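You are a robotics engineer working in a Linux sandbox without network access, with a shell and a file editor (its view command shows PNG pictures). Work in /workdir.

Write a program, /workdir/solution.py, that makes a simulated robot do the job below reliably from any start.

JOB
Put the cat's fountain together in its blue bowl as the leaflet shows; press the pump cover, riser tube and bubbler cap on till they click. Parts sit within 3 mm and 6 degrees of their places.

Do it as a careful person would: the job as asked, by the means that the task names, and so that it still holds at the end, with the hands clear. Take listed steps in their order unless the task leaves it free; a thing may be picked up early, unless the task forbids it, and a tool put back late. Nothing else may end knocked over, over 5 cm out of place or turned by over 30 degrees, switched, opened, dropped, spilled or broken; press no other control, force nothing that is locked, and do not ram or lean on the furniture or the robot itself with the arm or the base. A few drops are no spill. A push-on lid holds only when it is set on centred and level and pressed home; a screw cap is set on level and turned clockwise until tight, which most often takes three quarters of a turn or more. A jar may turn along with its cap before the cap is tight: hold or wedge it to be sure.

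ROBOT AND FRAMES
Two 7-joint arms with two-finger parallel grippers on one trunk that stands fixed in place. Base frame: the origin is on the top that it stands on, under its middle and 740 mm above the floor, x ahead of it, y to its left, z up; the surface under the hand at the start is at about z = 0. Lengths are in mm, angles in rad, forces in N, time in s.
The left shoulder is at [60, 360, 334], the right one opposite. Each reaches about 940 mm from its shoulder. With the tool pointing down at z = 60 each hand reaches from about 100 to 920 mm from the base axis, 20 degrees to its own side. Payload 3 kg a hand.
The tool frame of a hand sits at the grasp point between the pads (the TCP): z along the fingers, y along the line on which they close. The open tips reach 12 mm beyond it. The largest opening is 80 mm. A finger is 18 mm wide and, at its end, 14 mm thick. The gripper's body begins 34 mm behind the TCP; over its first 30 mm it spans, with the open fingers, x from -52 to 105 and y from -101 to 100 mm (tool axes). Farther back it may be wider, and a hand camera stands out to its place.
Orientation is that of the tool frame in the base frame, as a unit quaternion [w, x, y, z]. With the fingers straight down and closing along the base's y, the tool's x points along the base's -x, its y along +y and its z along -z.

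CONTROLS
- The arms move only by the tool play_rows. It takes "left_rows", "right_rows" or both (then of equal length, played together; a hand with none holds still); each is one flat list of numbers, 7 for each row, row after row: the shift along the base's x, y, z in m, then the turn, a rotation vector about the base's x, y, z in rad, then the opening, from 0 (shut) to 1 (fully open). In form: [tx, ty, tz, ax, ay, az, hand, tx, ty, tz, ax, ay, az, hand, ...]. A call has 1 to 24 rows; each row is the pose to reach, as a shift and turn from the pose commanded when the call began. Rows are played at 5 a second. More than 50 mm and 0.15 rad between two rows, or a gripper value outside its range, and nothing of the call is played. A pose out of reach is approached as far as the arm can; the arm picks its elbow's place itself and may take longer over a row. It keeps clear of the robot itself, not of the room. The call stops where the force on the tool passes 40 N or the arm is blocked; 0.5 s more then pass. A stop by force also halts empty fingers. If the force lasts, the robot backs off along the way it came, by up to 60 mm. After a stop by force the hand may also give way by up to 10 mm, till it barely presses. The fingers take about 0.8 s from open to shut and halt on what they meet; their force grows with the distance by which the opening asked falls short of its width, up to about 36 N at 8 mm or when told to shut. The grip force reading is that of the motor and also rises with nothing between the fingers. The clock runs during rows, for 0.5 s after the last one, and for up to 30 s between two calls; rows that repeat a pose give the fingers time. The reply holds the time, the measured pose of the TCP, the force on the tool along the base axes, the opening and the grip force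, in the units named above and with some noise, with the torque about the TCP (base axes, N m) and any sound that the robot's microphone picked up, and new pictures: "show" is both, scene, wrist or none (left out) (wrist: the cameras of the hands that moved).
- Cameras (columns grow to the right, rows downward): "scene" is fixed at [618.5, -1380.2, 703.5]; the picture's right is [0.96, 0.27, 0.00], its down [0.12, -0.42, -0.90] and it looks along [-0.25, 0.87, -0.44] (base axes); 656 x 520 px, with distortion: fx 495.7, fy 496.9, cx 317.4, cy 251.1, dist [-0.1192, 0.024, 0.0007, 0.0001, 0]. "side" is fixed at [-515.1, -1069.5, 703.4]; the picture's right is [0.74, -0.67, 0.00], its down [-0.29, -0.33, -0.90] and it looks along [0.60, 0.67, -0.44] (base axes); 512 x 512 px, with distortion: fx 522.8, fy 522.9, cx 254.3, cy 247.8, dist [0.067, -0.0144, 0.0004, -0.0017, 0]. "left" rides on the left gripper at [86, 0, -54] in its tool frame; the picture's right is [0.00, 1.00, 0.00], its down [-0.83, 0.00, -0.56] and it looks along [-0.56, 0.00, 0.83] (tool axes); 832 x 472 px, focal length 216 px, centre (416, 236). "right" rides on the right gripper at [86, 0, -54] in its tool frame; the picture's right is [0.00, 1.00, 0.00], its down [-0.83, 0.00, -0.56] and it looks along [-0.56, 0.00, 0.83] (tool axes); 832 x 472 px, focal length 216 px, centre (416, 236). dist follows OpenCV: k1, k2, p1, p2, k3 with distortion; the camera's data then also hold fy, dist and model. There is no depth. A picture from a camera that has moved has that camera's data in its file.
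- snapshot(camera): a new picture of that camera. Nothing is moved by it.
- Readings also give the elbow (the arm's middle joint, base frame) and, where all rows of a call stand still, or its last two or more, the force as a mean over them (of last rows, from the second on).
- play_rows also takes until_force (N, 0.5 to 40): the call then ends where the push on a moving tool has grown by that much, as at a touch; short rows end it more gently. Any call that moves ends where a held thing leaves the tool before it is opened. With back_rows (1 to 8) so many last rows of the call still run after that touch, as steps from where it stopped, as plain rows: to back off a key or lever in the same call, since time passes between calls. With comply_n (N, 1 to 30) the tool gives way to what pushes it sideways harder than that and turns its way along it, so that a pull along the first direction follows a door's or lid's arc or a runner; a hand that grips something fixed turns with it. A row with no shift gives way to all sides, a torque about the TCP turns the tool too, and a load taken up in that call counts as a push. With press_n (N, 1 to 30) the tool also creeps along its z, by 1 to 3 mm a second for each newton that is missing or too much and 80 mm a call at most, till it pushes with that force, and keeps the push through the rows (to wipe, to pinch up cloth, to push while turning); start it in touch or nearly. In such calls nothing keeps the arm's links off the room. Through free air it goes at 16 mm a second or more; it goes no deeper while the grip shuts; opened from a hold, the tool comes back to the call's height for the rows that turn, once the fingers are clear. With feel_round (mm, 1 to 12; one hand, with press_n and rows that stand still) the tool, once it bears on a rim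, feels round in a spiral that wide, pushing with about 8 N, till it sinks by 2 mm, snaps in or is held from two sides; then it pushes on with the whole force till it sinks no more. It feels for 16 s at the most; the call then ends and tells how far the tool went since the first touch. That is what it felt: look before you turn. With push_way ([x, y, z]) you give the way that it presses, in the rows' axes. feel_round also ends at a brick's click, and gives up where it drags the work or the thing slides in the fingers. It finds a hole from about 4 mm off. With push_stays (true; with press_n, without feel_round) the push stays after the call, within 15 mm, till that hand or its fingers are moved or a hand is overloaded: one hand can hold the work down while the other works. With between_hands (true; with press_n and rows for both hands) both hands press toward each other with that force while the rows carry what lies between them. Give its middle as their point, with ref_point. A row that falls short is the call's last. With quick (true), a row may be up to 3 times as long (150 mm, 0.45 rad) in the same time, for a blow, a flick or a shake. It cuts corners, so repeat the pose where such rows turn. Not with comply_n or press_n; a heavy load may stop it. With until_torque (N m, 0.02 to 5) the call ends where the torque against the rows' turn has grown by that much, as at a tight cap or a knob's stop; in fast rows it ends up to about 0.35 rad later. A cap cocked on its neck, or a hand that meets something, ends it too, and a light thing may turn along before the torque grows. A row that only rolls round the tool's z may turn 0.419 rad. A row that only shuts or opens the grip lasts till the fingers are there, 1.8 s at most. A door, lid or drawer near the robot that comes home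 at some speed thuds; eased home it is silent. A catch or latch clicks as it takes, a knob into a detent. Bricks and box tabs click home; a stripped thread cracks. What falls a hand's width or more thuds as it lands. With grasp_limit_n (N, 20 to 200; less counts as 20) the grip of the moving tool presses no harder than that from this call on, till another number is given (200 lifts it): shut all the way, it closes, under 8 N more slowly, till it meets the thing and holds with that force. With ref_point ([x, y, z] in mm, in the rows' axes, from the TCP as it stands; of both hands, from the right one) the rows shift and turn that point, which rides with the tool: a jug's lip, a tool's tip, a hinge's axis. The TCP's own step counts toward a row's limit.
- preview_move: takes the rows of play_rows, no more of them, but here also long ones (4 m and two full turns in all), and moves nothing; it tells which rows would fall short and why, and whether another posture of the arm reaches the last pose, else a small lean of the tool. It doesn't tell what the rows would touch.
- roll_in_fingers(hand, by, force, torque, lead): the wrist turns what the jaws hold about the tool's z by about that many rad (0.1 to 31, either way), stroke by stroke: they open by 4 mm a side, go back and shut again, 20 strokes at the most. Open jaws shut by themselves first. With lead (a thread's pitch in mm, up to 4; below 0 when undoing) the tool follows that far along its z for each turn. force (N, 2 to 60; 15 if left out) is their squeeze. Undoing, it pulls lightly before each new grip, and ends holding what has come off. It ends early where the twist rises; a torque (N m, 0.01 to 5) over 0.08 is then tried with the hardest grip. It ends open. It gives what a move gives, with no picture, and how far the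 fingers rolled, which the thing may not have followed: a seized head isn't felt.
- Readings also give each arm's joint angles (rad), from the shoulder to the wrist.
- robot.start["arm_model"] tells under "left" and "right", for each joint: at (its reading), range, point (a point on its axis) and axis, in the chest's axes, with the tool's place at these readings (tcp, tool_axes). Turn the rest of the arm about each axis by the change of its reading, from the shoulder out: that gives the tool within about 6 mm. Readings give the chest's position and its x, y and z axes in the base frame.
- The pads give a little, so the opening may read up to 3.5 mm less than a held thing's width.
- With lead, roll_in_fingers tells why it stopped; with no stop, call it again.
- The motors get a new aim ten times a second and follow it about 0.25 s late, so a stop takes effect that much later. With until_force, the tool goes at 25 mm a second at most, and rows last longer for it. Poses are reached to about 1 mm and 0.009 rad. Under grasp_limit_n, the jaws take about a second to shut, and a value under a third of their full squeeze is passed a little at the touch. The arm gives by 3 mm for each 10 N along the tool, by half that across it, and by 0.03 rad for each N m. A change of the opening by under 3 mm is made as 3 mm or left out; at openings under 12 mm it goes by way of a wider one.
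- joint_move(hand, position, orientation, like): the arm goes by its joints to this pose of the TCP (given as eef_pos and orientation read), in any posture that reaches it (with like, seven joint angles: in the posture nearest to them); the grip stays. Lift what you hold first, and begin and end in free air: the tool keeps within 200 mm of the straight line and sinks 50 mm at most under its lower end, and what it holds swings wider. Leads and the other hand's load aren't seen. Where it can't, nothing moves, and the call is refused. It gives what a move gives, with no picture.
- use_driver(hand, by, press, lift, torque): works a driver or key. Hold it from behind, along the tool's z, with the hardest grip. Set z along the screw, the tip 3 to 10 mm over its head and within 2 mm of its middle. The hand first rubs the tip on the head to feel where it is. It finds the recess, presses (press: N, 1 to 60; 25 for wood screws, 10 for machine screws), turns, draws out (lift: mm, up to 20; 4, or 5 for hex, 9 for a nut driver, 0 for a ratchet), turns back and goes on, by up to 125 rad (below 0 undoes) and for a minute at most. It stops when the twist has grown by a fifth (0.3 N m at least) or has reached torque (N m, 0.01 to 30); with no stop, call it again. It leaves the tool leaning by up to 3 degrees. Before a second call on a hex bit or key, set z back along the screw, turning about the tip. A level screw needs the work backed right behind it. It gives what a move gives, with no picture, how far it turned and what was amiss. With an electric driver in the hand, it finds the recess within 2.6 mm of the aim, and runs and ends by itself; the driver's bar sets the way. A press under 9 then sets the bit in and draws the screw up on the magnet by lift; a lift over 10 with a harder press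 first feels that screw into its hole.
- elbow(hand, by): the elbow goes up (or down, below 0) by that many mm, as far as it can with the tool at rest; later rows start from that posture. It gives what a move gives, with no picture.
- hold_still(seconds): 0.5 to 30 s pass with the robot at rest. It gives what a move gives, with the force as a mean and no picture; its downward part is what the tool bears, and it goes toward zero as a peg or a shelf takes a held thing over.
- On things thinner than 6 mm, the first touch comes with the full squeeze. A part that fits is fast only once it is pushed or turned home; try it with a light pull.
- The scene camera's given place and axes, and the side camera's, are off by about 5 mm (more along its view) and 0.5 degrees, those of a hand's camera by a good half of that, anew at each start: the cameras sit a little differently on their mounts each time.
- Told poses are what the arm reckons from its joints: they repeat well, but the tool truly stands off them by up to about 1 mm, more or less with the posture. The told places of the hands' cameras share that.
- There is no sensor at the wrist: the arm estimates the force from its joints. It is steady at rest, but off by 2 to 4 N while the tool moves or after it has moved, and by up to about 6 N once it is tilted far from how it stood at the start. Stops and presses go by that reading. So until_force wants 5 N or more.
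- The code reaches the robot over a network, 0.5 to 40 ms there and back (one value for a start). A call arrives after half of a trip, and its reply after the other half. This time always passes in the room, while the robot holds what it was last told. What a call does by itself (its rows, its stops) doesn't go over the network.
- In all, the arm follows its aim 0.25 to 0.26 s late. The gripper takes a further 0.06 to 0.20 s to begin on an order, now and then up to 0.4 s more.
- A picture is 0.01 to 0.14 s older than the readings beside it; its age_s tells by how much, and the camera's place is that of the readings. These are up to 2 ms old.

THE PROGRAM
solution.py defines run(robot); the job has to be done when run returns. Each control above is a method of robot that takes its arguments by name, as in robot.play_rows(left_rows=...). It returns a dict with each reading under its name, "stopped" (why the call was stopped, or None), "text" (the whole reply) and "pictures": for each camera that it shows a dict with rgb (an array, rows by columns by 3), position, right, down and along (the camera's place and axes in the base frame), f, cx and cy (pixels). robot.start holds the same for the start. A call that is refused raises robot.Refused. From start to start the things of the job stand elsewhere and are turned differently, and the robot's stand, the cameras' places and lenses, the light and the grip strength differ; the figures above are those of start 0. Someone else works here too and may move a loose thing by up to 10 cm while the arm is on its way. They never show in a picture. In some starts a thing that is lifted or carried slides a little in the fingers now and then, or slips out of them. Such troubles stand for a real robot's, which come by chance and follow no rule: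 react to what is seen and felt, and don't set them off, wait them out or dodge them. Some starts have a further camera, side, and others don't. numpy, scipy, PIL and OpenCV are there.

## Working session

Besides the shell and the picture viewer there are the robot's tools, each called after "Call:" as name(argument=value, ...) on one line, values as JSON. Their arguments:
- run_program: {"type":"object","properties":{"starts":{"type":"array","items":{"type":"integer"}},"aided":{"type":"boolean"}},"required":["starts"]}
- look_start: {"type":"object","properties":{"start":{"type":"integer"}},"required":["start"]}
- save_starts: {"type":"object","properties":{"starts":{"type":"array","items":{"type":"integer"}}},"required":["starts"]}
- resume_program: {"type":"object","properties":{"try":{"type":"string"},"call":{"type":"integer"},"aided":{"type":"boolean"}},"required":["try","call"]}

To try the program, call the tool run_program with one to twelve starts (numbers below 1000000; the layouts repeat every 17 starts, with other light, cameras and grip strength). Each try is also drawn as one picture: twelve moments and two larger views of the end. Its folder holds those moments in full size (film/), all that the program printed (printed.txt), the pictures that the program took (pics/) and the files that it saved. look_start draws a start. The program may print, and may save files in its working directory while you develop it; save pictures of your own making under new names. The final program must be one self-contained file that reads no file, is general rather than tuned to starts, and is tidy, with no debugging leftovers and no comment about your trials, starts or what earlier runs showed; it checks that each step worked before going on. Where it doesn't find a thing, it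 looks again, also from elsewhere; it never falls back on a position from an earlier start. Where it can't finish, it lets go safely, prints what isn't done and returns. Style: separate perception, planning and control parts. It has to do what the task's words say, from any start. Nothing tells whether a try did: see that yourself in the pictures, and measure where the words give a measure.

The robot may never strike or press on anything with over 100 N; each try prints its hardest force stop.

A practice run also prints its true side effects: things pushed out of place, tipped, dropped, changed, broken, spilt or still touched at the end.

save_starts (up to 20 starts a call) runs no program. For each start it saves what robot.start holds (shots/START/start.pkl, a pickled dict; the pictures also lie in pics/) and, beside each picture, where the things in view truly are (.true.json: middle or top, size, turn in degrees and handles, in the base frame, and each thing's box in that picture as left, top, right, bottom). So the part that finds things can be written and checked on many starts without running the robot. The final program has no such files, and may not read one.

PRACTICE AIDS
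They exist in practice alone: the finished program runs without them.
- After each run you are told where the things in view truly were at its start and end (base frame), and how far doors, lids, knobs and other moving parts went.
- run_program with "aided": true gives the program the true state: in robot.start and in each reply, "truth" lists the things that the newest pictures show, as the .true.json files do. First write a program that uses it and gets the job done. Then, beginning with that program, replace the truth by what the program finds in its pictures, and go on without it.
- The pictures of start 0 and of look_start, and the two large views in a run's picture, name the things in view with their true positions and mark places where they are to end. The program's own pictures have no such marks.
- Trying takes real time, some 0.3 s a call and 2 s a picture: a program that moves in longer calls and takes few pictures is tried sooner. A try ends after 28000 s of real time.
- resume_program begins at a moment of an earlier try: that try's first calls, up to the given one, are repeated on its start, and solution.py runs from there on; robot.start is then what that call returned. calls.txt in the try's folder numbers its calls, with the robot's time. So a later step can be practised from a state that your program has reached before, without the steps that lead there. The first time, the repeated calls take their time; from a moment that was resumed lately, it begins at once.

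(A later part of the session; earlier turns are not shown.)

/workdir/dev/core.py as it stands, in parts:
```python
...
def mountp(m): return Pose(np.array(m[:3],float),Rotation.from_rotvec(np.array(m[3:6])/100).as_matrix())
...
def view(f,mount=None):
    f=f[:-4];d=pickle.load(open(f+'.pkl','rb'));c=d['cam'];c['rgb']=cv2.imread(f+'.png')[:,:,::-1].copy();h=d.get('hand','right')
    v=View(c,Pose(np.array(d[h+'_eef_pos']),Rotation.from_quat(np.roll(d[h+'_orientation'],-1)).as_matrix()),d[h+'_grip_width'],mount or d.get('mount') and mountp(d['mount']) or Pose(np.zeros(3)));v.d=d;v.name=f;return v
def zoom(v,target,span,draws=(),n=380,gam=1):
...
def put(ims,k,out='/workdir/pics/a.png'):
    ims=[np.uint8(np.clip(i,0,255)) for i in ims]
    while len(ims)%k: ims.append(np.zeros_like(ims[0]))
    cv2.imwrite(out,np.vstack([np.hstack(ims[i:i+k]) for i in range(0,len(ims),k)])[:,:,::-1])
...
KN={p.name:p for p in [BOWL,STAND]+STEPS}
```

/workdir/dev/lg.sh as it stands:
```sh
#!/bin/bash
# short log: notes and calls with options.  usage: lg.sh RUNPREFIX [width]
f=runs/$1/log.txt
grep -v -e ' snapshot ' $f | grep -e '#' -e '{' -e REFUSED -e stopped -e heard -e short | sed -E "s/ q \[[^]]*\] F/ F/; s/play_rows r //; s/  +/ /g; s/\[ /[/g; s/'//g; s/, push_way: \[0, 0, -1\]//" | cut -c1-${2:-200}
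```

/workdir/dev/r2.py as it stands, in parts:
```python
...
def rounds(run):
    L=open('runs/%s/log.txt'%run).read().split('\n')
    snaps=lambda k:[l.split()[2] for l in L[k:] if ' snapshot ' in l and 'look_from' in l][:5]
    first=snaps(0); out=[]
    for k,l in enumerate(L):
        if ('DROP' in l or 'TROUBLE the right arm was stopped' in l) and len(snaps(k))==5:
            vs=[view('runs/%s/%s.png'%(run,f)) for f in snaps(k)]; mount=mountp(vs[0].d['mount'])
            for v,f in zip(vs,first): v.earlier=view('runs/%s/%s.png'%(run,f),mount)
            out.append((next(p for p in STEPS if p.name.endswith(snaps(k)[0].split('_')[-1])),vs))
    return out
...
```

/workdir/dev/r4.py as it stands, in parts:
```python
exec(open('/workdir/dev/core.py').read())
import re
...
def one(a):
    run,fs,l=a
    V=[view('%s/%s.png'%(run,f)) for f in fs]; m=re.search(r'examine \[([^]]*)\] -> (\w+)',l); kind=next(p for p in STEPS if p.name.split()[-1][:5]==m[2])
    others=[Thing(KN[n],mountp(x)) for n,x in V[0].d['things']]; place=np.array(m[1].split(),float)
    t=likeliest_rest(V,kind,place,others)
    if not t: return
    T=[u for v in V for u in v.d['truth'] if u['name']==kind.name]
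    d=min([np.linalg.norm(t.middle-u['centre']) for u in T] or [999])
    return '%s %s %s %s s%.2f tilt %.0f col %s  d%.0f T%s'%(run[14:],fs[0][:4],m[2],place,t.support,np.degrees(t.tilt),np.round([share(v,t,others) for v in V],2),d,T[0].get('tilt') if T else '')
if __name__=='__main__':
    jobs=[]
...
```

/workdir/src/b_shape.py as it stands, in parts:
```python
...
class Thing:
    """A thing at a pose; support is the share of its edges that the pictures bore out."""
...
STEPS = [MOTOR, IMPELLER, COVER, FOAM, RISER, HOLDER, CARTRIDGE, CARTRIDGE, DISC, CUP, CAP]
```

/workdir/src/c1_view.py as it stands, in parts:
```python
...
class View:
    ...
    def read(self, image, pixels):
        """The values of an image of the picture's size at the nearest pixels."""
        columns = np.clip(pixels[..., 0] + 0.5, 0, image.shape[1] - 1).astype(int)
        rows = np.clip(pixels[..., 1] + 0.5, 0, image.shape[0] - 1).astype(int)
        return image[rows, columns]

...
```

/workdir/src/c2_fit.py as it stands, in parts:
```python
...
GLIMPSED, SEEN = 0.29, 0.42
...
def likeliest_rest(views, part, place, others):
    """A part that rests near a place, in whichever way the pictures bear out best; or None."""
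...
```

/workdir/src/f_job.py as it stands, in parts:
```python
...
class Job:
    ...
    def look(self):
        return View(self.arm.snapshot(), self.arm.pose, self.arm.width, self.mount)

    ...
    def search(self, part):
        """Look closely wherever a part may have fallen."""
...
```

Call:
run_program(starts=[2,6,9,10,11,13], aided=true)

```text
start 2: the program ran to its end; ended at 426 s after 276 calls; force stops 0; side effects: none; picture: runs/025_start2/film.png
truly, at the start (base frame, mm): fountain bowl middle [315.0, -393.0, 30.0], turned -88.0 degrees; pump motor middle [181.0, -273.0, 11.0], turned -121.0 degrees; impeller middle [155.0, -458.0, 18.0], turned -99.0 degrees; foam sleeve middle [184.0, -546.0, 13.0], turned -89.0 degrees; filter holder middle [375.0, -610.0, 11.0], turned -65.0 degrees; charcoal cartridge middle [134.0, -624.0, 8.0], turned -85.0 degrees; charcoal cartridge middle [216.0, -806.0, 8.0], turned -73.0 degrees; drinking disc middle [396.0, -162.0, 11.0], turned -95.0 degrees; spout cup middle [254.0, -111.0, 14.0], turned -111.0 degrees; pump cover middle [250.0, -196.0, 15.0], turned -86.0 degrees; riser tube middle [232.0, -709.0, 35.0], turned -71.0 degrees; bubbler cap middle [186.0, -713.0, 8.0], turned -102.0 degrees; yellow t-shirt middle [416.0, 211.0, 2.0], its own corners (two of the hem, then the upper outer ends) [[166.0, 348.0, 2.0], [207.0, 17.0, 2.0], [561.0, -26.0, 3.0], [499.0, 475.0, 3.0]], the middle of its top edge [617.0, 235.0, 2.0], 100% lying open; impeller stand middle [155.0, -458.0, 6.0], turned -99.0 degrees; white clothespin middle [235.0, -35.0, 8.0], turned 14.0 degrees
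truly, at the end (base frame, mm): fountain bowl middle [315.0, -394.0, 30.0], turned -88.0 degrees; pump motor middle [316.0, -394.0, 17.0], turned -111.0 degrees; impeller middle [235.0, -512.0, 8.0], turned 53.0 degrees; foam sleeve middle [184.0, -546.0, 13.0], turned -89.0 degrees; filter holder middle [375.0, -610.0, 11.0], turned -65.0 degrees; charcoal cartridge middle [134.0, -624.0, 8.0], turned -85.0 degrees; charcoal cartridge middle [216.0, -806.0, 8.0], turned -73.0 degrees; drinking disc middle [396.0, -162.0, 11.0], turned -95.0 degrees; spout cup middle [254.0, -111.0, 14.0], turned -111.0 degrees; pump cover middle [192.0, -174.0, 15.0], turned -86.0 degrees; riser tube middle [232.0, -709.0, 35.0], turned -71.0 degrees; bubbler cap middle [186.0, -713.0, 8.0], turned -102.0 degrees; yellow t-shirt middle [416.0, 211.0, 2.0], its own corners (two of the hem, then the upper outer ends) [[166.0, 348.0, 2.0], [207.0, 17.0, 2.0], [561.0, -26.0, 3.0], [499.0, 475.0, 3.0]], the middle of its top edge [617.0, 235.0, 2.0], 100% lying open; fountain leaflet middle [604.0, -450.0, 133.0], turned -90.0 degrees; impeller stand middle [155.0, -458.0, 6.0], turned -99.0 degrees; folded blue t-shirt middle [448.0, 622.0, 31.0], turned -89.0 degrees
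DROP impeller [ 258. -469.  109.]
impeller: dropped
impeller: it is not where it was seen
impeller: it is not where it was seen
impeller: there is no way to grip it
impeller: there is no way to grip it
impeller: there is no way to grip it
impeller: there is no way to grip it
Not done: impeller, pump cover, foam sleeve, riser tube, filter holder, charcoal cartridge, charcoal cartridge, drinking disc, spout cup, bubbler cap
real 466 s, robot 426 s

start 6: the program ran to its end; ended at 522 s after 344 calls; force stops 0; side effects: none; picture: runs/025_start6/film.png
truly, at the start (base frame, mm): fountain bowl middle [311.0, -349.0, 30.0], turned -90.0 degrees; pump motor middle [268.0, -153.0, 11.0], turned -87.0 degrees; impeller middle [167.0, -494.0, 18.0], turned -110.0 degrees; foam sleeve middle [213.0, -579.0, 13.0], turned -87.0 degrees; filter holder middle [375.0, -560.0, 11.0], turned -65.0 degrees; charcoal cartridge middle [129.0, -559.0, 8.0], turned -75.0 degrees; charcoal cartridge middle [177.0, -726.0, 8.0], turned -99.0 degrees; drinking disc middle [394.0, -135.0, 11.0], turned -94.0 degrees; spout cup middle [141.0, -66.0, 14.0], turned -77.0 degrees; pump cover middle [151.0, -191.0, 15.0], turned -125.0 degrees; riser tube middle [402.0, -712.0, 35.0], turned -120.0 degrees; bubbler cap middle [205.0, -779.0, 8.0], turned -102.0 degrees; fountain leaflet middle [607.0, -278.0, 133.0], turned -90.0 degrees; impeller stand middle [167.0, -494.0, 6.0], turned -110.0 degrees
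truly, at the end (base frame, mm): fountain bowl middle [311.0, -349.0, 30.0], turned -90.0 degrees; pump motor middle [278.0, -167.0, 16.0], turned 45.0 degrees; impeller middle [167.0, -494.0, 18.0], turned -110.0 degrees; foam sleeve middle [213.0, -579.0, 13.0], turned -87.0 degrees; filter holder middle [375.0, -560.0, 11.0], turned -65.0 degrees; charcoal cartridge middle [129.0, -559.0, 8.0], turned -75.0 degrees; charcoal cartridge middle [177.0, -726.0, 8.0], turned -99.0 degrees; drinking disc middle [394.0, -135.0, 11.0], turned -94.0 degrees; spout cup middle [141.0, -66.0, 14.0], turned -77.0 degrees; pump cover middle [151.0, -191.0, 15.0], turned -125.0 degrees; riser tube middle [402.0, -712.0, 35.0], turned -120.0 degrees; bubbler cap middle [205.0, -779.0, 8.0], turned -102.0 degrees; yellow t-shirt middle [416.0, 261.0, 2.0], its own corners (two of the hem, then the upper outer ends) [[166.0, 398.0, 2.0], [207.0, 67.0, 2.0], [561.0, 24.0, 3.0], [499.0, 525.0, 3.0]], the middle of its top edge [617.0, 285.0, 2.0], 100% lying open; impeller stand middle [167.0, -494.0, 6.0], turned -110.0 degrees; white clothespin middle [235.0, 15.0, 8.0], turned 14.0 degrees; folded blue t-shirt middle [448.0, 672.0, 31.0], turned -89.0 degrees
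DROP pump motor [ 323. -237.   95.]
pump motor: dropped
pump motor: it is not where it was seen
pump motor: it is not to be seen
pump motor: it is not where it was seen
pump motor: it is not where it was seen
pump motor: it is not to be seen
pump motor: it is not to be seen
Not done: pump motor, impeller, pump cover, foam sleeve, riser tube, filter holder, charcoal cartridge, charcoal cartridge, drinking disc, spout cup, bubbler cap
real 561 s, robot 522 s

start 9: the program ran to its end; ended at 429 s after 281 calls; force stops 0; side effects: none; picture: runs/025_start9/film.png
truly, at the start (base frame, mm): fountain bowl middle [310.0, -350.0, 30.0], turned -90.0 degrees; pump motor middle [191.0, -205.0, 11.0], turned -91.0 degrees; impeller middle [134.0, -442.0, 18.0], turned -120.0 degrees; foam sleeve middle [201.0, -554.0, 13.0], turned -92.0 degrees; filter holder middle [375.0, -560.0, 11.0], turned -65.0 degrees; charcoal cartridge middle [94.0, -526.0, 8.0], turned -88.0 degrees; charcoal cartridge middle [172.0, -724.0, 8.0], turned -78.0 degrees; drinking disc middle [398.0, -126.0, 11.0], turned -91.0 degrees; spout cup middle [206.0, -83.0, 14.0], turned -106.0 degrees; pump cover middle [132.0, -228.0, 15.0], turned -78.0 degrees; riser tube middle [382.0, -728.0, 35.0], turned -85.0 degrees; bubbler cap middle [319.0, -799.0, 8.0], turned -90.0 degrees; fountain leaflet middle [604.0, -400.0, 133.0], turned -90.0 degrees
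truly, at the end (base frame, mm): fountain bowl middle [310.0, -350.0, 30.0], turned -90.0 degrees; pump motor middle [310.0, -350.0, 17.0], turned 117.0 degrees; impeller middle [320.0, -410.0, 14.0], turned -27.0 degrees; foam sleeve middle [201.0, -554.0, 13.0], turned -92.0 degrees; filter holder middle [375.0, -560.0, 11.0], turned -65.0 degrees; charcoal cartridge middle [94.0, -526.0, 8.0], turned -88.0 degrees; charcoal cartridge middle [172.0, -724.0, 8.0], turned -78.0 degrees; drinking disc middle [398.0, -126.0, 11.0], turned -91.0 degrees; spout cup middle [206.0, -83.0, 14.0], turned -106.0 degrees; pump cover middle [132.0, -228.0, 15.0], turned -78.0 degrees; riser tube middle [382.0, -728.0, 35.0], turned -85.0 degrees; bubbler cap middle [319.0, -799.0, 8.0], turned -90.0 degrees; yellow t-shirt middle [416.0, 261.0, 2.0], its own corners (two of the hem, then the upper outer ends) [[166.0, 398.0, 2.0], [207.0, 67.0, 2.0], [561.0, 24.0, 3.0], [499.0, 525.0, 3.0]], the middle of its top edge [617.0, 285.0, 2.0], 100% lying open; white clothespin middle [235.0, 15.0, 8.0], turned 14.0 degrees; impeller stand middle [134.0, -442.0, 6.0], turned -120.0 degrees; folded blue t-shirt middle [448.0, 672.0, 31.0], turned -89.0 degrees
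DROP pump motor [ 259. -246.   94.]
pump motor: dropped
DROP impeller [ 324. -434.  119.]
impeller: dropped
impeller: there is no way to grip it
impeller: there is no way to grip it
impeller: there is no way to grip it
impeller: there is no way to grip it
impeller: there is no way to grip it
impeller: there is no way to grip it
Not done: impeller, pump cover, foam sleeve, riser tube, filter holder, charcoal cartridge, charcoal cartridge, drinking disc, spout cup, bubbler cap
real 477 s, robot 429 s

start 10: the program ran to its end; ended at 293 s after 198 calls; force stops 0; side effects: none; picture: runs/025_start10/film.png
truly, at the start (base frame, mm): fountain bowl middle [355.0, -347.0, 30.0], turned -92.0 degrees; pump motor middle [135.0, -254.0, 11.0], turned -117.0 degrees; impeller middle [164.0, -478.0, 18.0], turned -110.0 degrees; foam sleeve middle [202.0, -559.0, 13.0], turned -99.0 degrees; filter holder middle [375.0, -560.0, 11.0], turned -65.0 degrees; charcoal cartridge middle [179.0, -629.0, 8.0], turned -100.0 degrees; charcoal cartridge middle [232.0, -727.0, 8.0], turned -112.0 degrees; drinking disc middle [396.0, -141.0, 11.0], turned -86.0 degrees; spout cup middle [152.0, -129.0, 14.0], turned -119.0 degrees; pump cover middle [239.0, -181.0, 15.0], turned -102.0 degrees; riser tube middle [339.0, -744.0, 35.0], turned -76.0 degrees; bubbler cap middle [349.0, -796.0, 8.0], turned -95.0 degrees; white clothespin middle [235.0, 15.0, 8.0], turned 14.0 degrees; yellow t-shirt middle [416.0, 261.0, 2.0], its own corners (two of the hem, then the upper outer ends) [[166.0, 398.0, 2.0], [207.0, 67.0, 2.0], [561.0, 24.0, 3.0], [499.0, 525.0, 3.0]], the middle of its top edge [617.0, 285.0, 2.0], 100% lying open; impeller stand middle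 [164.0, -478.0, 6.0], turned -110.0 degrees
truly, at the end (base frame, mm): fountain bowl middle [355.0, -347.0, 30.0], turned -92.0 degrees; pump motor middle [355.0, -348.0, 17.0], turned 173.0 degrees; impeller middle [424.0, -357.0, 14.0], turned -44.0 degrees; foam sleeve middle [202.0, -559.0, 13.0], turned -99.0 degrees; filter holder middle [375.0, -560.0, 11.0], turned -65.0 degrees; charcoal cartridge middle [179.0, -629.0, 8.0], turned -100.0 degrees; charcoal cartridge middle [232.0, -727.0, 8.0], turned -112.0 degrees; drinking disc middle [396.0, -141.0, 11.0], turned -86.0 degrees; pump cover middle [239.0, -181.0, 15.0], turned -102.0 degrees; riser tube middle [339.0, -744.0, 35.0], turned -76.0 degrees; bubbler cap middle [349.0, -796.0, 8.0], turned -95.0 degrees; yellow t-shirt middle [416.0, 261.0, 2.0], its own corners (two of the hem, then the upper outer ends) [[166.0, 398.0, 2.0], [207.0, 67.0, 2.0], [561.0, 24.0, 3.0], [499.0, 525.0, 3.0]], the middle of its top edge [617.0, 285.0, 2.0], 100% lying open; impeller stand middle [164.0, -478.0, 6.0], turned -110.0 degrees; white clothespin middle [235.0, 15.0, 8.0], turned 14.0 degrees; fountain leaflet middle [604.0, -388.0, 133.0], turned -90.0 degrees; folded blue t-shirt middle [448.0, 672.0, 31.0], turned -89.0 degrees
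DROP impeller [ 366. -367.  119.]
impeller: dropped
impeller: there is no way to grip it
impeller: there is no way to grip it
impeller: there is no way to grip it
impeller: there is no way to grip it
impeller: it is not where it was seen
impeller: there is no way to grip it
Not done: impeller, pump cover, foam sleeve, riser tube, filter holder, charcoal cartridge, charcoal cartridge, drinking disc, spout cup, bubbler cap
real 359 s, robot 293 s

start 11: the program ran to its end; ended at 693 s after 469 calls; force stops 0; side effects: none; picture: runs/025_start11/film.png
truly, at the start (base frame, mm): fountain bowl middle [334.0, -395.0, 30.0], turned -87.0 degrees; pump motor middle [198.0, -351.0, 11.0], turned -105.0 degrees; impeller middle [189.0, -500.0, 18.0], turned -75.0 degrees; foam sleeve middle [211.0, -607.0, 13.0], turned -69.0 degrees; filter holder middle [375.0, -610.0, 11.0], turned -65.0 degrees; charcoal cartridge middle [118.0, -597.0, 8.0], turned -73.0 degrees; charcoal cartridge middle [173.0, -723.0, 8.0], turned -81.0 degrees; drinking disc middle [379.0, -168.0, 11.0], turned -98.0 degrees; spout cup middle [140.0, -215.0, 14.0], turned -54.0 degrees; pump cover middle [223.0, -204.0, 15.0], turned -63.0 degrees; riser tube middle [285.0, -761.0, 35.0], turned -67.0 degrees; bubbler cap middle [264.0, -843.0, 8.0], turned -94.0 degrees; impeller stand middle [189.0, -500.0, 6.0], turned -75.0 degrees; yellow t-shirt middle [416.0, 211.0, 2.0], its own corners (two of the hem, then the upper outer ends) [[166.0, 348.0, 2.0], [207.0, 17.0, 2.0], [561.0, -26.0, 3.0], [499.0, 475.0, 3.0]], the middle of its top edge [617.0, 235.0, 2.0], 100% lying open
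truly, at the end (base frame, mm): fountain bowl middle [401.0, -405.0, 30.0], turned -87.0 degrees; pump motor middle [401.0, -406.0, 17.0], turned 172.0 degrees; impeller middle [401.0, -406.0, 25.0], turned 51.0 degrees; foam sleeve middle [386.0, -617.0, 29.0], turned -1.0 degrees; filter holder middle [375.0, -610.0, 11.0], turned -65.0 degrees; charcoal cartridge middle [118.0, -597.0, 8.0], turned -73.0 degrees; charcoal cartridge middle [173.0, -723.0, 8.0], turned -81.0 degrees; drinking disc middle [379.0, -168.0, 11.0], turned -98.0 degrees; spout cup middle [140.0, -215.0, 14.0], turned -54.0 degrees; pump cover middle [401.0, -406.0, 39.0], turned -33.0 degrees; riser tube middle [285.0, -761.0, 35.0], turned -67.0 degrees; bubbler cap middle [264.0, -843.0, 8.0], turned -94.0 degrees; yellow t-shirt middle [416.0, 211.0, 2.0], its own corners (two of the hem, then the upper outer ends) [[166.0, 348.0, 2.0], [207.0, 17.0, 2.0], [561.0, -26.0, 3.0], [499.0, 475.0, 3.0]], the middle of its top edge [617.0, 235.0, 2.0], 100% lying open; impeller stand middle [189.0, -500.0, 6.0], turned -75.0 degrees; fountain leaflet middle [605.0, -460.0, 133.0], turned -91.0 degrees; folded blue t-shirt middle [448.0, 622.0, 31.0], turned -89.0 degrees
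pump motor: the bowl is not where it was seen
foam sleeve: the right arm was stopped on its way: stopped (right hand): the held thing left the tool; the commanded pose is now the measured one
foam sleeve: it is not to be seen
foam sleeve: it is not to be seen
foam sleeve: it is not to be seen
foam sleeve: it is not to be seen
foam sleeve: it is not to be seen
foam sleeve: it is not to be seen
Not done: foam sleeve, riser tube, filter holder, charcoal cartridge, charcoal cartridge, drinking disc, spout cup, bubbler cap
real 812 s, robot 693 s

start 13: the program ran to its end; ended at 519 s after 263 calls; force stops 0; side effects: wj pump cover is still touched; picture: runs/025_start13/film.png
truly, at the start (base frame, mm): fountain bowl middle [314.0, -348.0, 30.0], turned -89.0 degrees; pump motor middle [143.0, -249.0, 11.0], turned -121.0 degrees; impeller middle [221.0, -487.0, 18.0], turned -81.0 degrees; foam sleeve middle [225.0, -563.0, 13.0], turned -90.0 degrees; filter holder middle [375.0, -560.0, 11.0], turned -65.0 degrees; charcoal cartridge middle [146.0, -512.0, 8.0], turned -84.0 degrees; charcoal cartridge middle [183.0, -635.0, 8.0], turned -106.0 degrees; drinking disc middle [392.0, -137.0, 11.0], turned -100.0 degrees; spout cup middle [114.0, -116.0, 14.0], turned -102.0 degrees; pump cover middle [226.0, -116.0, 15.0], turned -88.0 degrees; riser tube middle [188.0, -726.0, 35.0], turned -110.0 degrees; bubbler cap middle [281.0, -782.0, 8.0], turned -96.0 degrees; white clothespin middle [235.0, 15.0, 8.0], turned 14.0 degrees; yellow t-shirt middle [416.0, 261.0, 2.0], its own corners (two of the hem, then the upper outer ends) [[166.0, 398.0, 2.0], [207.0, 67.0, 2.0], [561.0, 24.0, 3.0], [499.0, 525.0, 3.0]], the middle of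 its top edge [617.0, 285.0, 2.0], 100% lying open; fountain leaflet middle [604.0, -400.0, 133.0], turned -90.0 degrees
truly, at the end (base frame, mm): fountain bowl middle [314.0, -348.0, 30.0], turned -89.0 degrees; pump motor middle [314.0, -347.0, 17.0], turned -112.0 degrees; impeller middle [315.0, -347.0, 25.0], turned -121.0 degrees; foam sleeve middle [225.0, -563.0, 13.0], turned -90.0 degrees; filter holder middle [375.0, -560.0, 11.0], turned -65.0 degrees; charcoal cartridge middle [146.0, -512.0, 8.0], turned -84.0 degrees; charcoal cartridge middle [183.0, -635.0, 8.0], turned -106.0 degrees; drinking disc middle [331.0, -105.0, 11.0], turned -98.0 degrees; spout cup middle [114.0, -116.0, 14.0], turned -102.0 degrees; pump cover middle [245.0, -199.0, 155.0], turned -159.0 degrees; riser tube middle [188.0, -726.0, 35.0], turned -110.0 degrees; bubbler cap middle [281.0, -782.0, 8.0], turned -96.0 degrees; yellow t-shirt middle [416.0, 261.0, 2.0], its own corners (two of the hem, then the upper outer ends) [[166.0, 398.0, 2.0], [207.0, 67.0, 2.0], [561.0, 24.0, 3.0], [499.0, 525.0, 3.0]], the middle of its top edge [617.0, 285.0, 2.0], 100% lying open; white clothespin middle [235.0, 15.0, 8.0], turned 14.0 degrees; impeller stand middle [221.0, -487.0, 6.0], turned -81.0 degrees; fountain leaflet middle [604.0, -400.0, 133.0], turned -90.0 degrees
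DROP impeller [ 265. -484.  100.]
impeller: dropped
DROP pump cover [ 252. -139.   64.]
pump cover: dropped
pump cover: the arm finds no way
pump cover: the arm finds no way
pump cover: the arm finds no way
pump cover: the arm finds no way
pump cover: the arm finds no way
pump cover: the arm finds no way
Not done: pump cover, foam sleeve, riser tube, filter holder, charcoal cartridge, charcoal cartridge, drinking disc, spout cup, bubbler cap
Could not withdraw: the arm finds no way
real 698 s, robot 519 s
```

```bash
cd /workdir; for s in 2 6 13; do echo == $s; bash dev/lg.sh 025_start$s 190 | grep -v 'route [0-9]' | grep -e '#' -e REFUSED | grep -v -e watch_held -e ' aim ' -e inventory -e calibrate -e check_seated | sed -E 's/ \| last.*//' | awk '{a[NR]=$0} /DROP/{l=NR} END{for(i=l+2;i<=NR && i<l+14;i++) print a[i]}'; done; grep -B6 -A1 -m1 "TROUBLE the right arm was stopped" runs/025_start11/log.txt | cut -c1-150
```

```text
== 2
 # examine [236. -709. -0.] -> None None | T[195.0, -479.0] z-8.0 t75 11s
 # examine [200. -474. 0.] -> impel [223.6 -472.2 5.9] tilt88.5 s0.61 [211. -475. 6.] | T[195.0, -479.0] z-8.0 t75 6s
 # examine [211. -475. -3.] -> None None | T[195.0, -479.0] z-8.0 t75 11s
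 # !!!!! TROUBLE it is not where it was seen
 # examine [236. -709. -0.] -> None None | T[195.0, -479.0] z-8.0 t75 11s
 # examine [200. -475. 0.] -> impel [223.4 -471.9 13. ] tilt89.9 s0.65 [210. -475. 13.] | T[195.0, -479.0] z-8.0 t75 5s
 # examine [210. -475. 4.] -> impel [180.7 -477.2 4.8] tilt77.2 s0.51 [194. -477. 8.] | T[195.0, -479.0] z-8.0 t75 12s
 # staging lean -77 h -179 -150 roll 77 put [207. -483. 5.] q [-0.24 0.14 -0.69 2.89 -2.59 -0.17 -1.49] [-0.2 0.17 -0.61 2.83 -2.64 -0.2 -1.81]
 # examine [219. -477. -1.] -> impel [210.8 -485.5 4.6] tilt74.0 s0.65 [221. -477. 8.] | T[221.0, -478.0] z-8.0 t75 12s
 # staging lean -64 h -141 -60 roll 74 put [239. -521. 1.] q [0.53 0.35 -1.11 2.78 -2.61 -0.29 -1.78] [-0.55 0.29 -0.28 2.58 0.25 1.21 -0.01] 3s
 # fitting ===== impel [240.2 -520.9 0. ] tilt0.0 s1.00 lean 0 h -153 -165 roll 0 put [316. -393. 12.] q [-1.05 0.28 0.51 2.71 2.5 -0.23 -0.41] [-0.91 0.22 0.92 2.65 2.68 -0.39 0.17]
 # !!!!! TROUBLE it is not where it was seen
== 6
 # examine [279. -195. 0.] -> motor [276.5 -191.2 21.6] tilt179.0 s0.72 [277. -191. 11.] | T[323.0, -238.0] z73.0 t0 11s
 # examine [277. -191. -1.] -> motor [276.6 -190.9 23.7] tilt178.2 s0.68 [277. -191. 13.] | T[323.0, -238.0] z73.0 t0 10s
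 # staging lean -143 h 75 135 roll 178 put [269. -158. 16.] q [0.09 0.18 0.68 2.72 -0.51 0.92 -3.22] [0.71 0.23 0.43 2.75 -1.15 1.09 -0.16]
66 joint_move REFUSED it found no way there; nothing moved [0.71 0.23 0.43 2.75 -1.15 1.09 -0.16]
 # examine [277. -166. -1.] -> None None | T[278.0, -167.0] z-6.0 t90 10s
 # !!!!! TROUBLE it is not where it was seen
 # examine [284. -169. 0.] -> None None | T[278.0, -167.0] z-6.0 t90 9s
 # examine [209. -609. 0.] -> None None | T[278.0, -167.0] z-6.0 t90 11s
 # examine [311. -348. 6.] -> None None | T[278.0, -167.0] z-6.0 t90 10s
 # examine [199. -549. 0.] -> None None | T[278.0, -167.0] z-6.0 t90 9s
 # examine [284. -165. 0.] -> None None | T[278.0, -167.0] z-6.0 t90 16s
 # examine [214. -610. 0.] -> None None | T[278.0, -167.0] z-6.0 t90 12s
== 13
 # examine [282. -142. 5.] -> None None | T[272.0, -191.0] z-11.0 t135 8s
 # examine [287. -92. 5.] -> None None | T[272.0, -191.0] z-11.0 t135 10s
 # examine [314. -347. 24.] -> None None | T[272.0, -191.0] z-11.0 t135 12s
 # examine [267. -192. 0.] -> cover [281.5 -193.4 24.2] tilt135.2 s0.80 [272. -191. 14.] | T[272.0, -191.0] z-11.0 t135 9s
 # examine [272. -191. 0.] -> cover [281.6 -193.4 23.9] tilt135.1 s0.78 [272. -191. 14.] | T[272.0, -191.0] z-11.0 t135 7s
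 # staging lean 115 h -15 120 roll 135 put [254. -203. 16.] q [-1.15 -0.39 2.28 2.71 2.71 -0.13 1.86] [-0.74 0.63 1.17 2.65 2.68 -0.32 1.86]
233 joint_move REFUSED it found no way there; nothing moved [-0.95 0.12 1.71 2.67 2.75 -0.23 1.79]
 # examine [247. -190. -0.] -> cover [248.7 -207.7 16.3] tilt92.5 s0.50 [243. -194. 16.] | T[242.0, -195.0] z0.0 t90 10s
 # staging lean -57 h 113 180 roll 92 put [232. -171. 2.] q [0.68 0.02 0.28 2.91 -0.82 0.74 -3.4 ] [-0.24 -1.04 2.54 2.86 2.14 -0.09 -2.89]
 # route None False
 # route None False
 # route None False
   # confirm sleev [ 211.6 -607.9   -0.1] tilt0.0 s0.80 T[211.0, -607.0] z0.0 t0
141 play_rows r t 207.7 [211.6, -608.7, 24.1] q [1.69, -0.47, -2.49, 2.63, 2.0, -0.3, -1.83] F [0.9, 1.6, 2.3] w 67.3 0.0 {'until_force': 10}  
142 play_rows r t 208.6 [211.6, -608.8, 24.1] q [1.69, -0.47, -2.49, 2.63, 2.01, -0.3, -1.83] F [1.0, 1.3, 2.5] w 50.6 2.5 {'grasp_limit_n': 40}  
143 play_rows r t 209.9 [211.3, -607.3, 49.8] q [1.53, -0.43, -2.34, 2.61, 2.18, -0.37, -2.03] F [0.6, 1.6, -1.4] w 49.7 3.2   
   # route 1 True
144 joint_move r t 211.9 [368.4, -607.4, 123.8] q [1.51, -0.12, -1.99, 2.68, 1.79, -0.06, -2.37] F [1.6, 0.7, -1.0] w 49.3 0.0  stopped (right hand): 
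   # !!!!! TROUBLE the right arm was stopped on its way: stopped (right hand): the held thing left the tool; the commanded pose is now the measured on
145 play_rows r t 212.8 [368.8, -607.6, 133.9] q [1.45, 0.0, -1.92, 2.74, 1.59, 0.04, -2.12] F [1.5, 1.1, -1.0] w 49.3 0.1 {'until_force': 15}  
```

```bash
cd /workdir && cat > dev/r6.py <<'E'
# replay examines: r6.py RUN:index ...  (index of the examine line in the log)
exec(open('/workdir/dev/core.py').read())
import re
def examines(run):
    sn=[];out=[]
    for l in open('runs/'+run+'/log.txt'):
        if ' snapshot ' in l: sn.append(l.split()[2])
        if '# examine' in l:
            m=re.search(r'examine \[([^]]*)\] -> (\w+)',l); fs=[f for f in sn[-2:] if 'examine' in f]
            if fs: out.append((fs,np.array(m[1].split(),float),next(p for p in STEPS if p.name.endswith(fs[0].split('_')[-1]))))
    return out
def load(run,i):
    fs,place,kind=examines(run)[i]; V=[view('runs/%s/%s.png'%(run,f)) for f in fs]
    return V,place,kind,[Thing(KN[n],mountp(x)) for n,x in V[0].d['things']]
if __name__=='__main__':
  ims=[]; SEEN=0.1
  for a in sys.argv[1:]:
    run,i=a.split(':'); V,place,kind,others=load(run,int(i))
    t=likeliest_rest(V,kind,place,others); print(a,t and (t.middle,np.degrees(t.tilt).round(),round(t.support,2)))
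    for v in V:
        c=t.middle if t else place
        ims+=[zoom(v,c,2.6*kind.size+25,n=220,gam=.6),zoom(v,c,2.6*kind.size+25,[t] if t else [],n=220,gam=.6)]
  put(ims,8)
E
python3 dev/r6.py 025_start6:2 025_start6:3 025_start2:1 025_start2:2 025_start2:5 025_start2:6; grep -A22 'staging lean -64' runs/025_start2/log.txt | sed -E "s/ q \[[^]]*\] F/ F/" | cut -c1-170 | grep -v -e route -e joint_move
```

```text
   # staging lean -64 h -141 -60 roll 74 put [ 239. -521.    1.] q [ 0.53  0.35 -1.11  2.78 -2.61 -0.29 -1.78] [-0.55  0.29 -0.28  2.58  0.25  1.21 -0.01] 3s
155 play_rows r t 238.4 [226.1, -481.0, 98.7] F [-0.3, 0.4, -0.3] w 30.5 0.1   
158 play_rows r t 244.1 [225.7, -473.4, 17.5] F [-0.6, -0.7, 0.3] w 30.5 0.0 {'until_force': 10}  
159 play_rows r t 245.0 [225.7, -473.4, 17.4] F [-0.6, -0.6, 0.7] w 18.0 26.9 {'grasp_limit_n': 40}  
160 play_rows r t 246.7 [225.5, -473.8, 69.3] F [-1.5, 0.0, -1.3] w 18.0 26.8   
165 snapshot s165_set_down_impeller
   # watch_held impel in grip [ 0.19  0.66 -0.8 ] [0.71 0.35] s0.67 0.65
166 play_rows r t 257.8 [239.0, -524.6, 34.5] F [-0.4, -0.1, -1.0] w 18.0 27.0 {'until_force': 10}  
167 play_rows r t 259.5 [241.0, -523.9, 24.7] F [-0.5, 0.6, 3.4] w 18.0 26.8 {'until_force': 6}  
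168 play_rows r t 260.6 [241.0, -524.0, 23.7] F [-0.4, -0.4, 0.2] w 31.0 0.0   
169 play_rows r t 262.3 [240.2, -524.7, 75.2] F [-0.5, 0.0, -1.4] w 31.0 0.0   
   # fitting ===== impel [ 240.2 -520.9    0. ] tilt0.0 s1.00 lean 0 h -153 -165 roll 0 put [ 316. -393.   12.] q [-1.05  0.28  0.51  2.71  2.5  -0.23 -0.41] [-0.91  0.22
170 play_rows r t 263.6 [239.9, -524.4, 75.0] F [-0.3, -0.4, -0.8] w 31.0 0.0   Traceback (most recent call last):
  File "/workdir/dev/r6.py", line 18, in <module>
    run,i=a.split(':'); V,place,kind,others=load(run,int(i))
                                            ~~~~^^^^^^^^^^^^
  File "/workdir/dev/r6.py", line 13, in load
    fs,place,kind=examines(run)[i]; V=[view('runs/%s/%s.png'%(run,f)) for f in fs]
                  ~~~~~~~~~~~~~^^^
IndexError: list index out of range
```

View /workdir/pics/a.png

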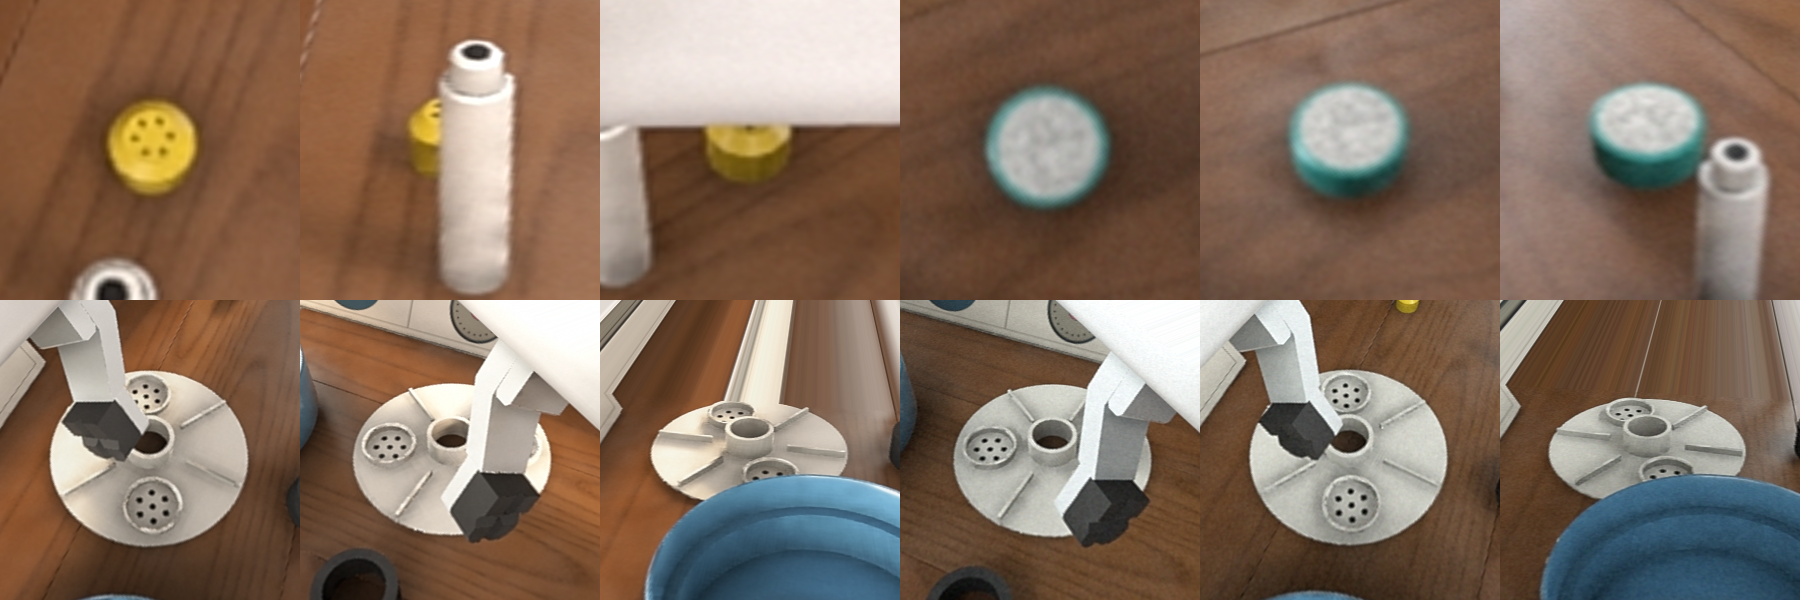

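```bash
cd /workdir && sed -i "s/fs=\[f for f in sn\[-2:\] if 'examine' in f\]/fs=sn[-2:]/" dev/r6.py && python3 dev/r6.py 025_start6:2 025_start6:3 025_start2:1 025_start2:2 025_start2:5 025_start2:6
```

```text
025_start6:2 (array([ 277.72, -165.71,   15.6 ]), np.float64(90.0), 0.41)
025_start6:3 (array([ 277.67, -163.29,   18.25]), np.float64(94.0), 0.4)
025_start2:1 (array([ 195.14, -479.24,    9.13]), np.float64(76.0), 0.48)
025_start2:2 (array([ 205.27, -481.64,   14.94]), np.float64(2.0), 0.34)
025_start2:5 (array([ 194.02, -476.87,    7.84]), np.float64(76.0), 0.49)
025_start2:6 (array([ 220.81, -477.29,    8.33]), np.float64(74.0), 0.65)
```

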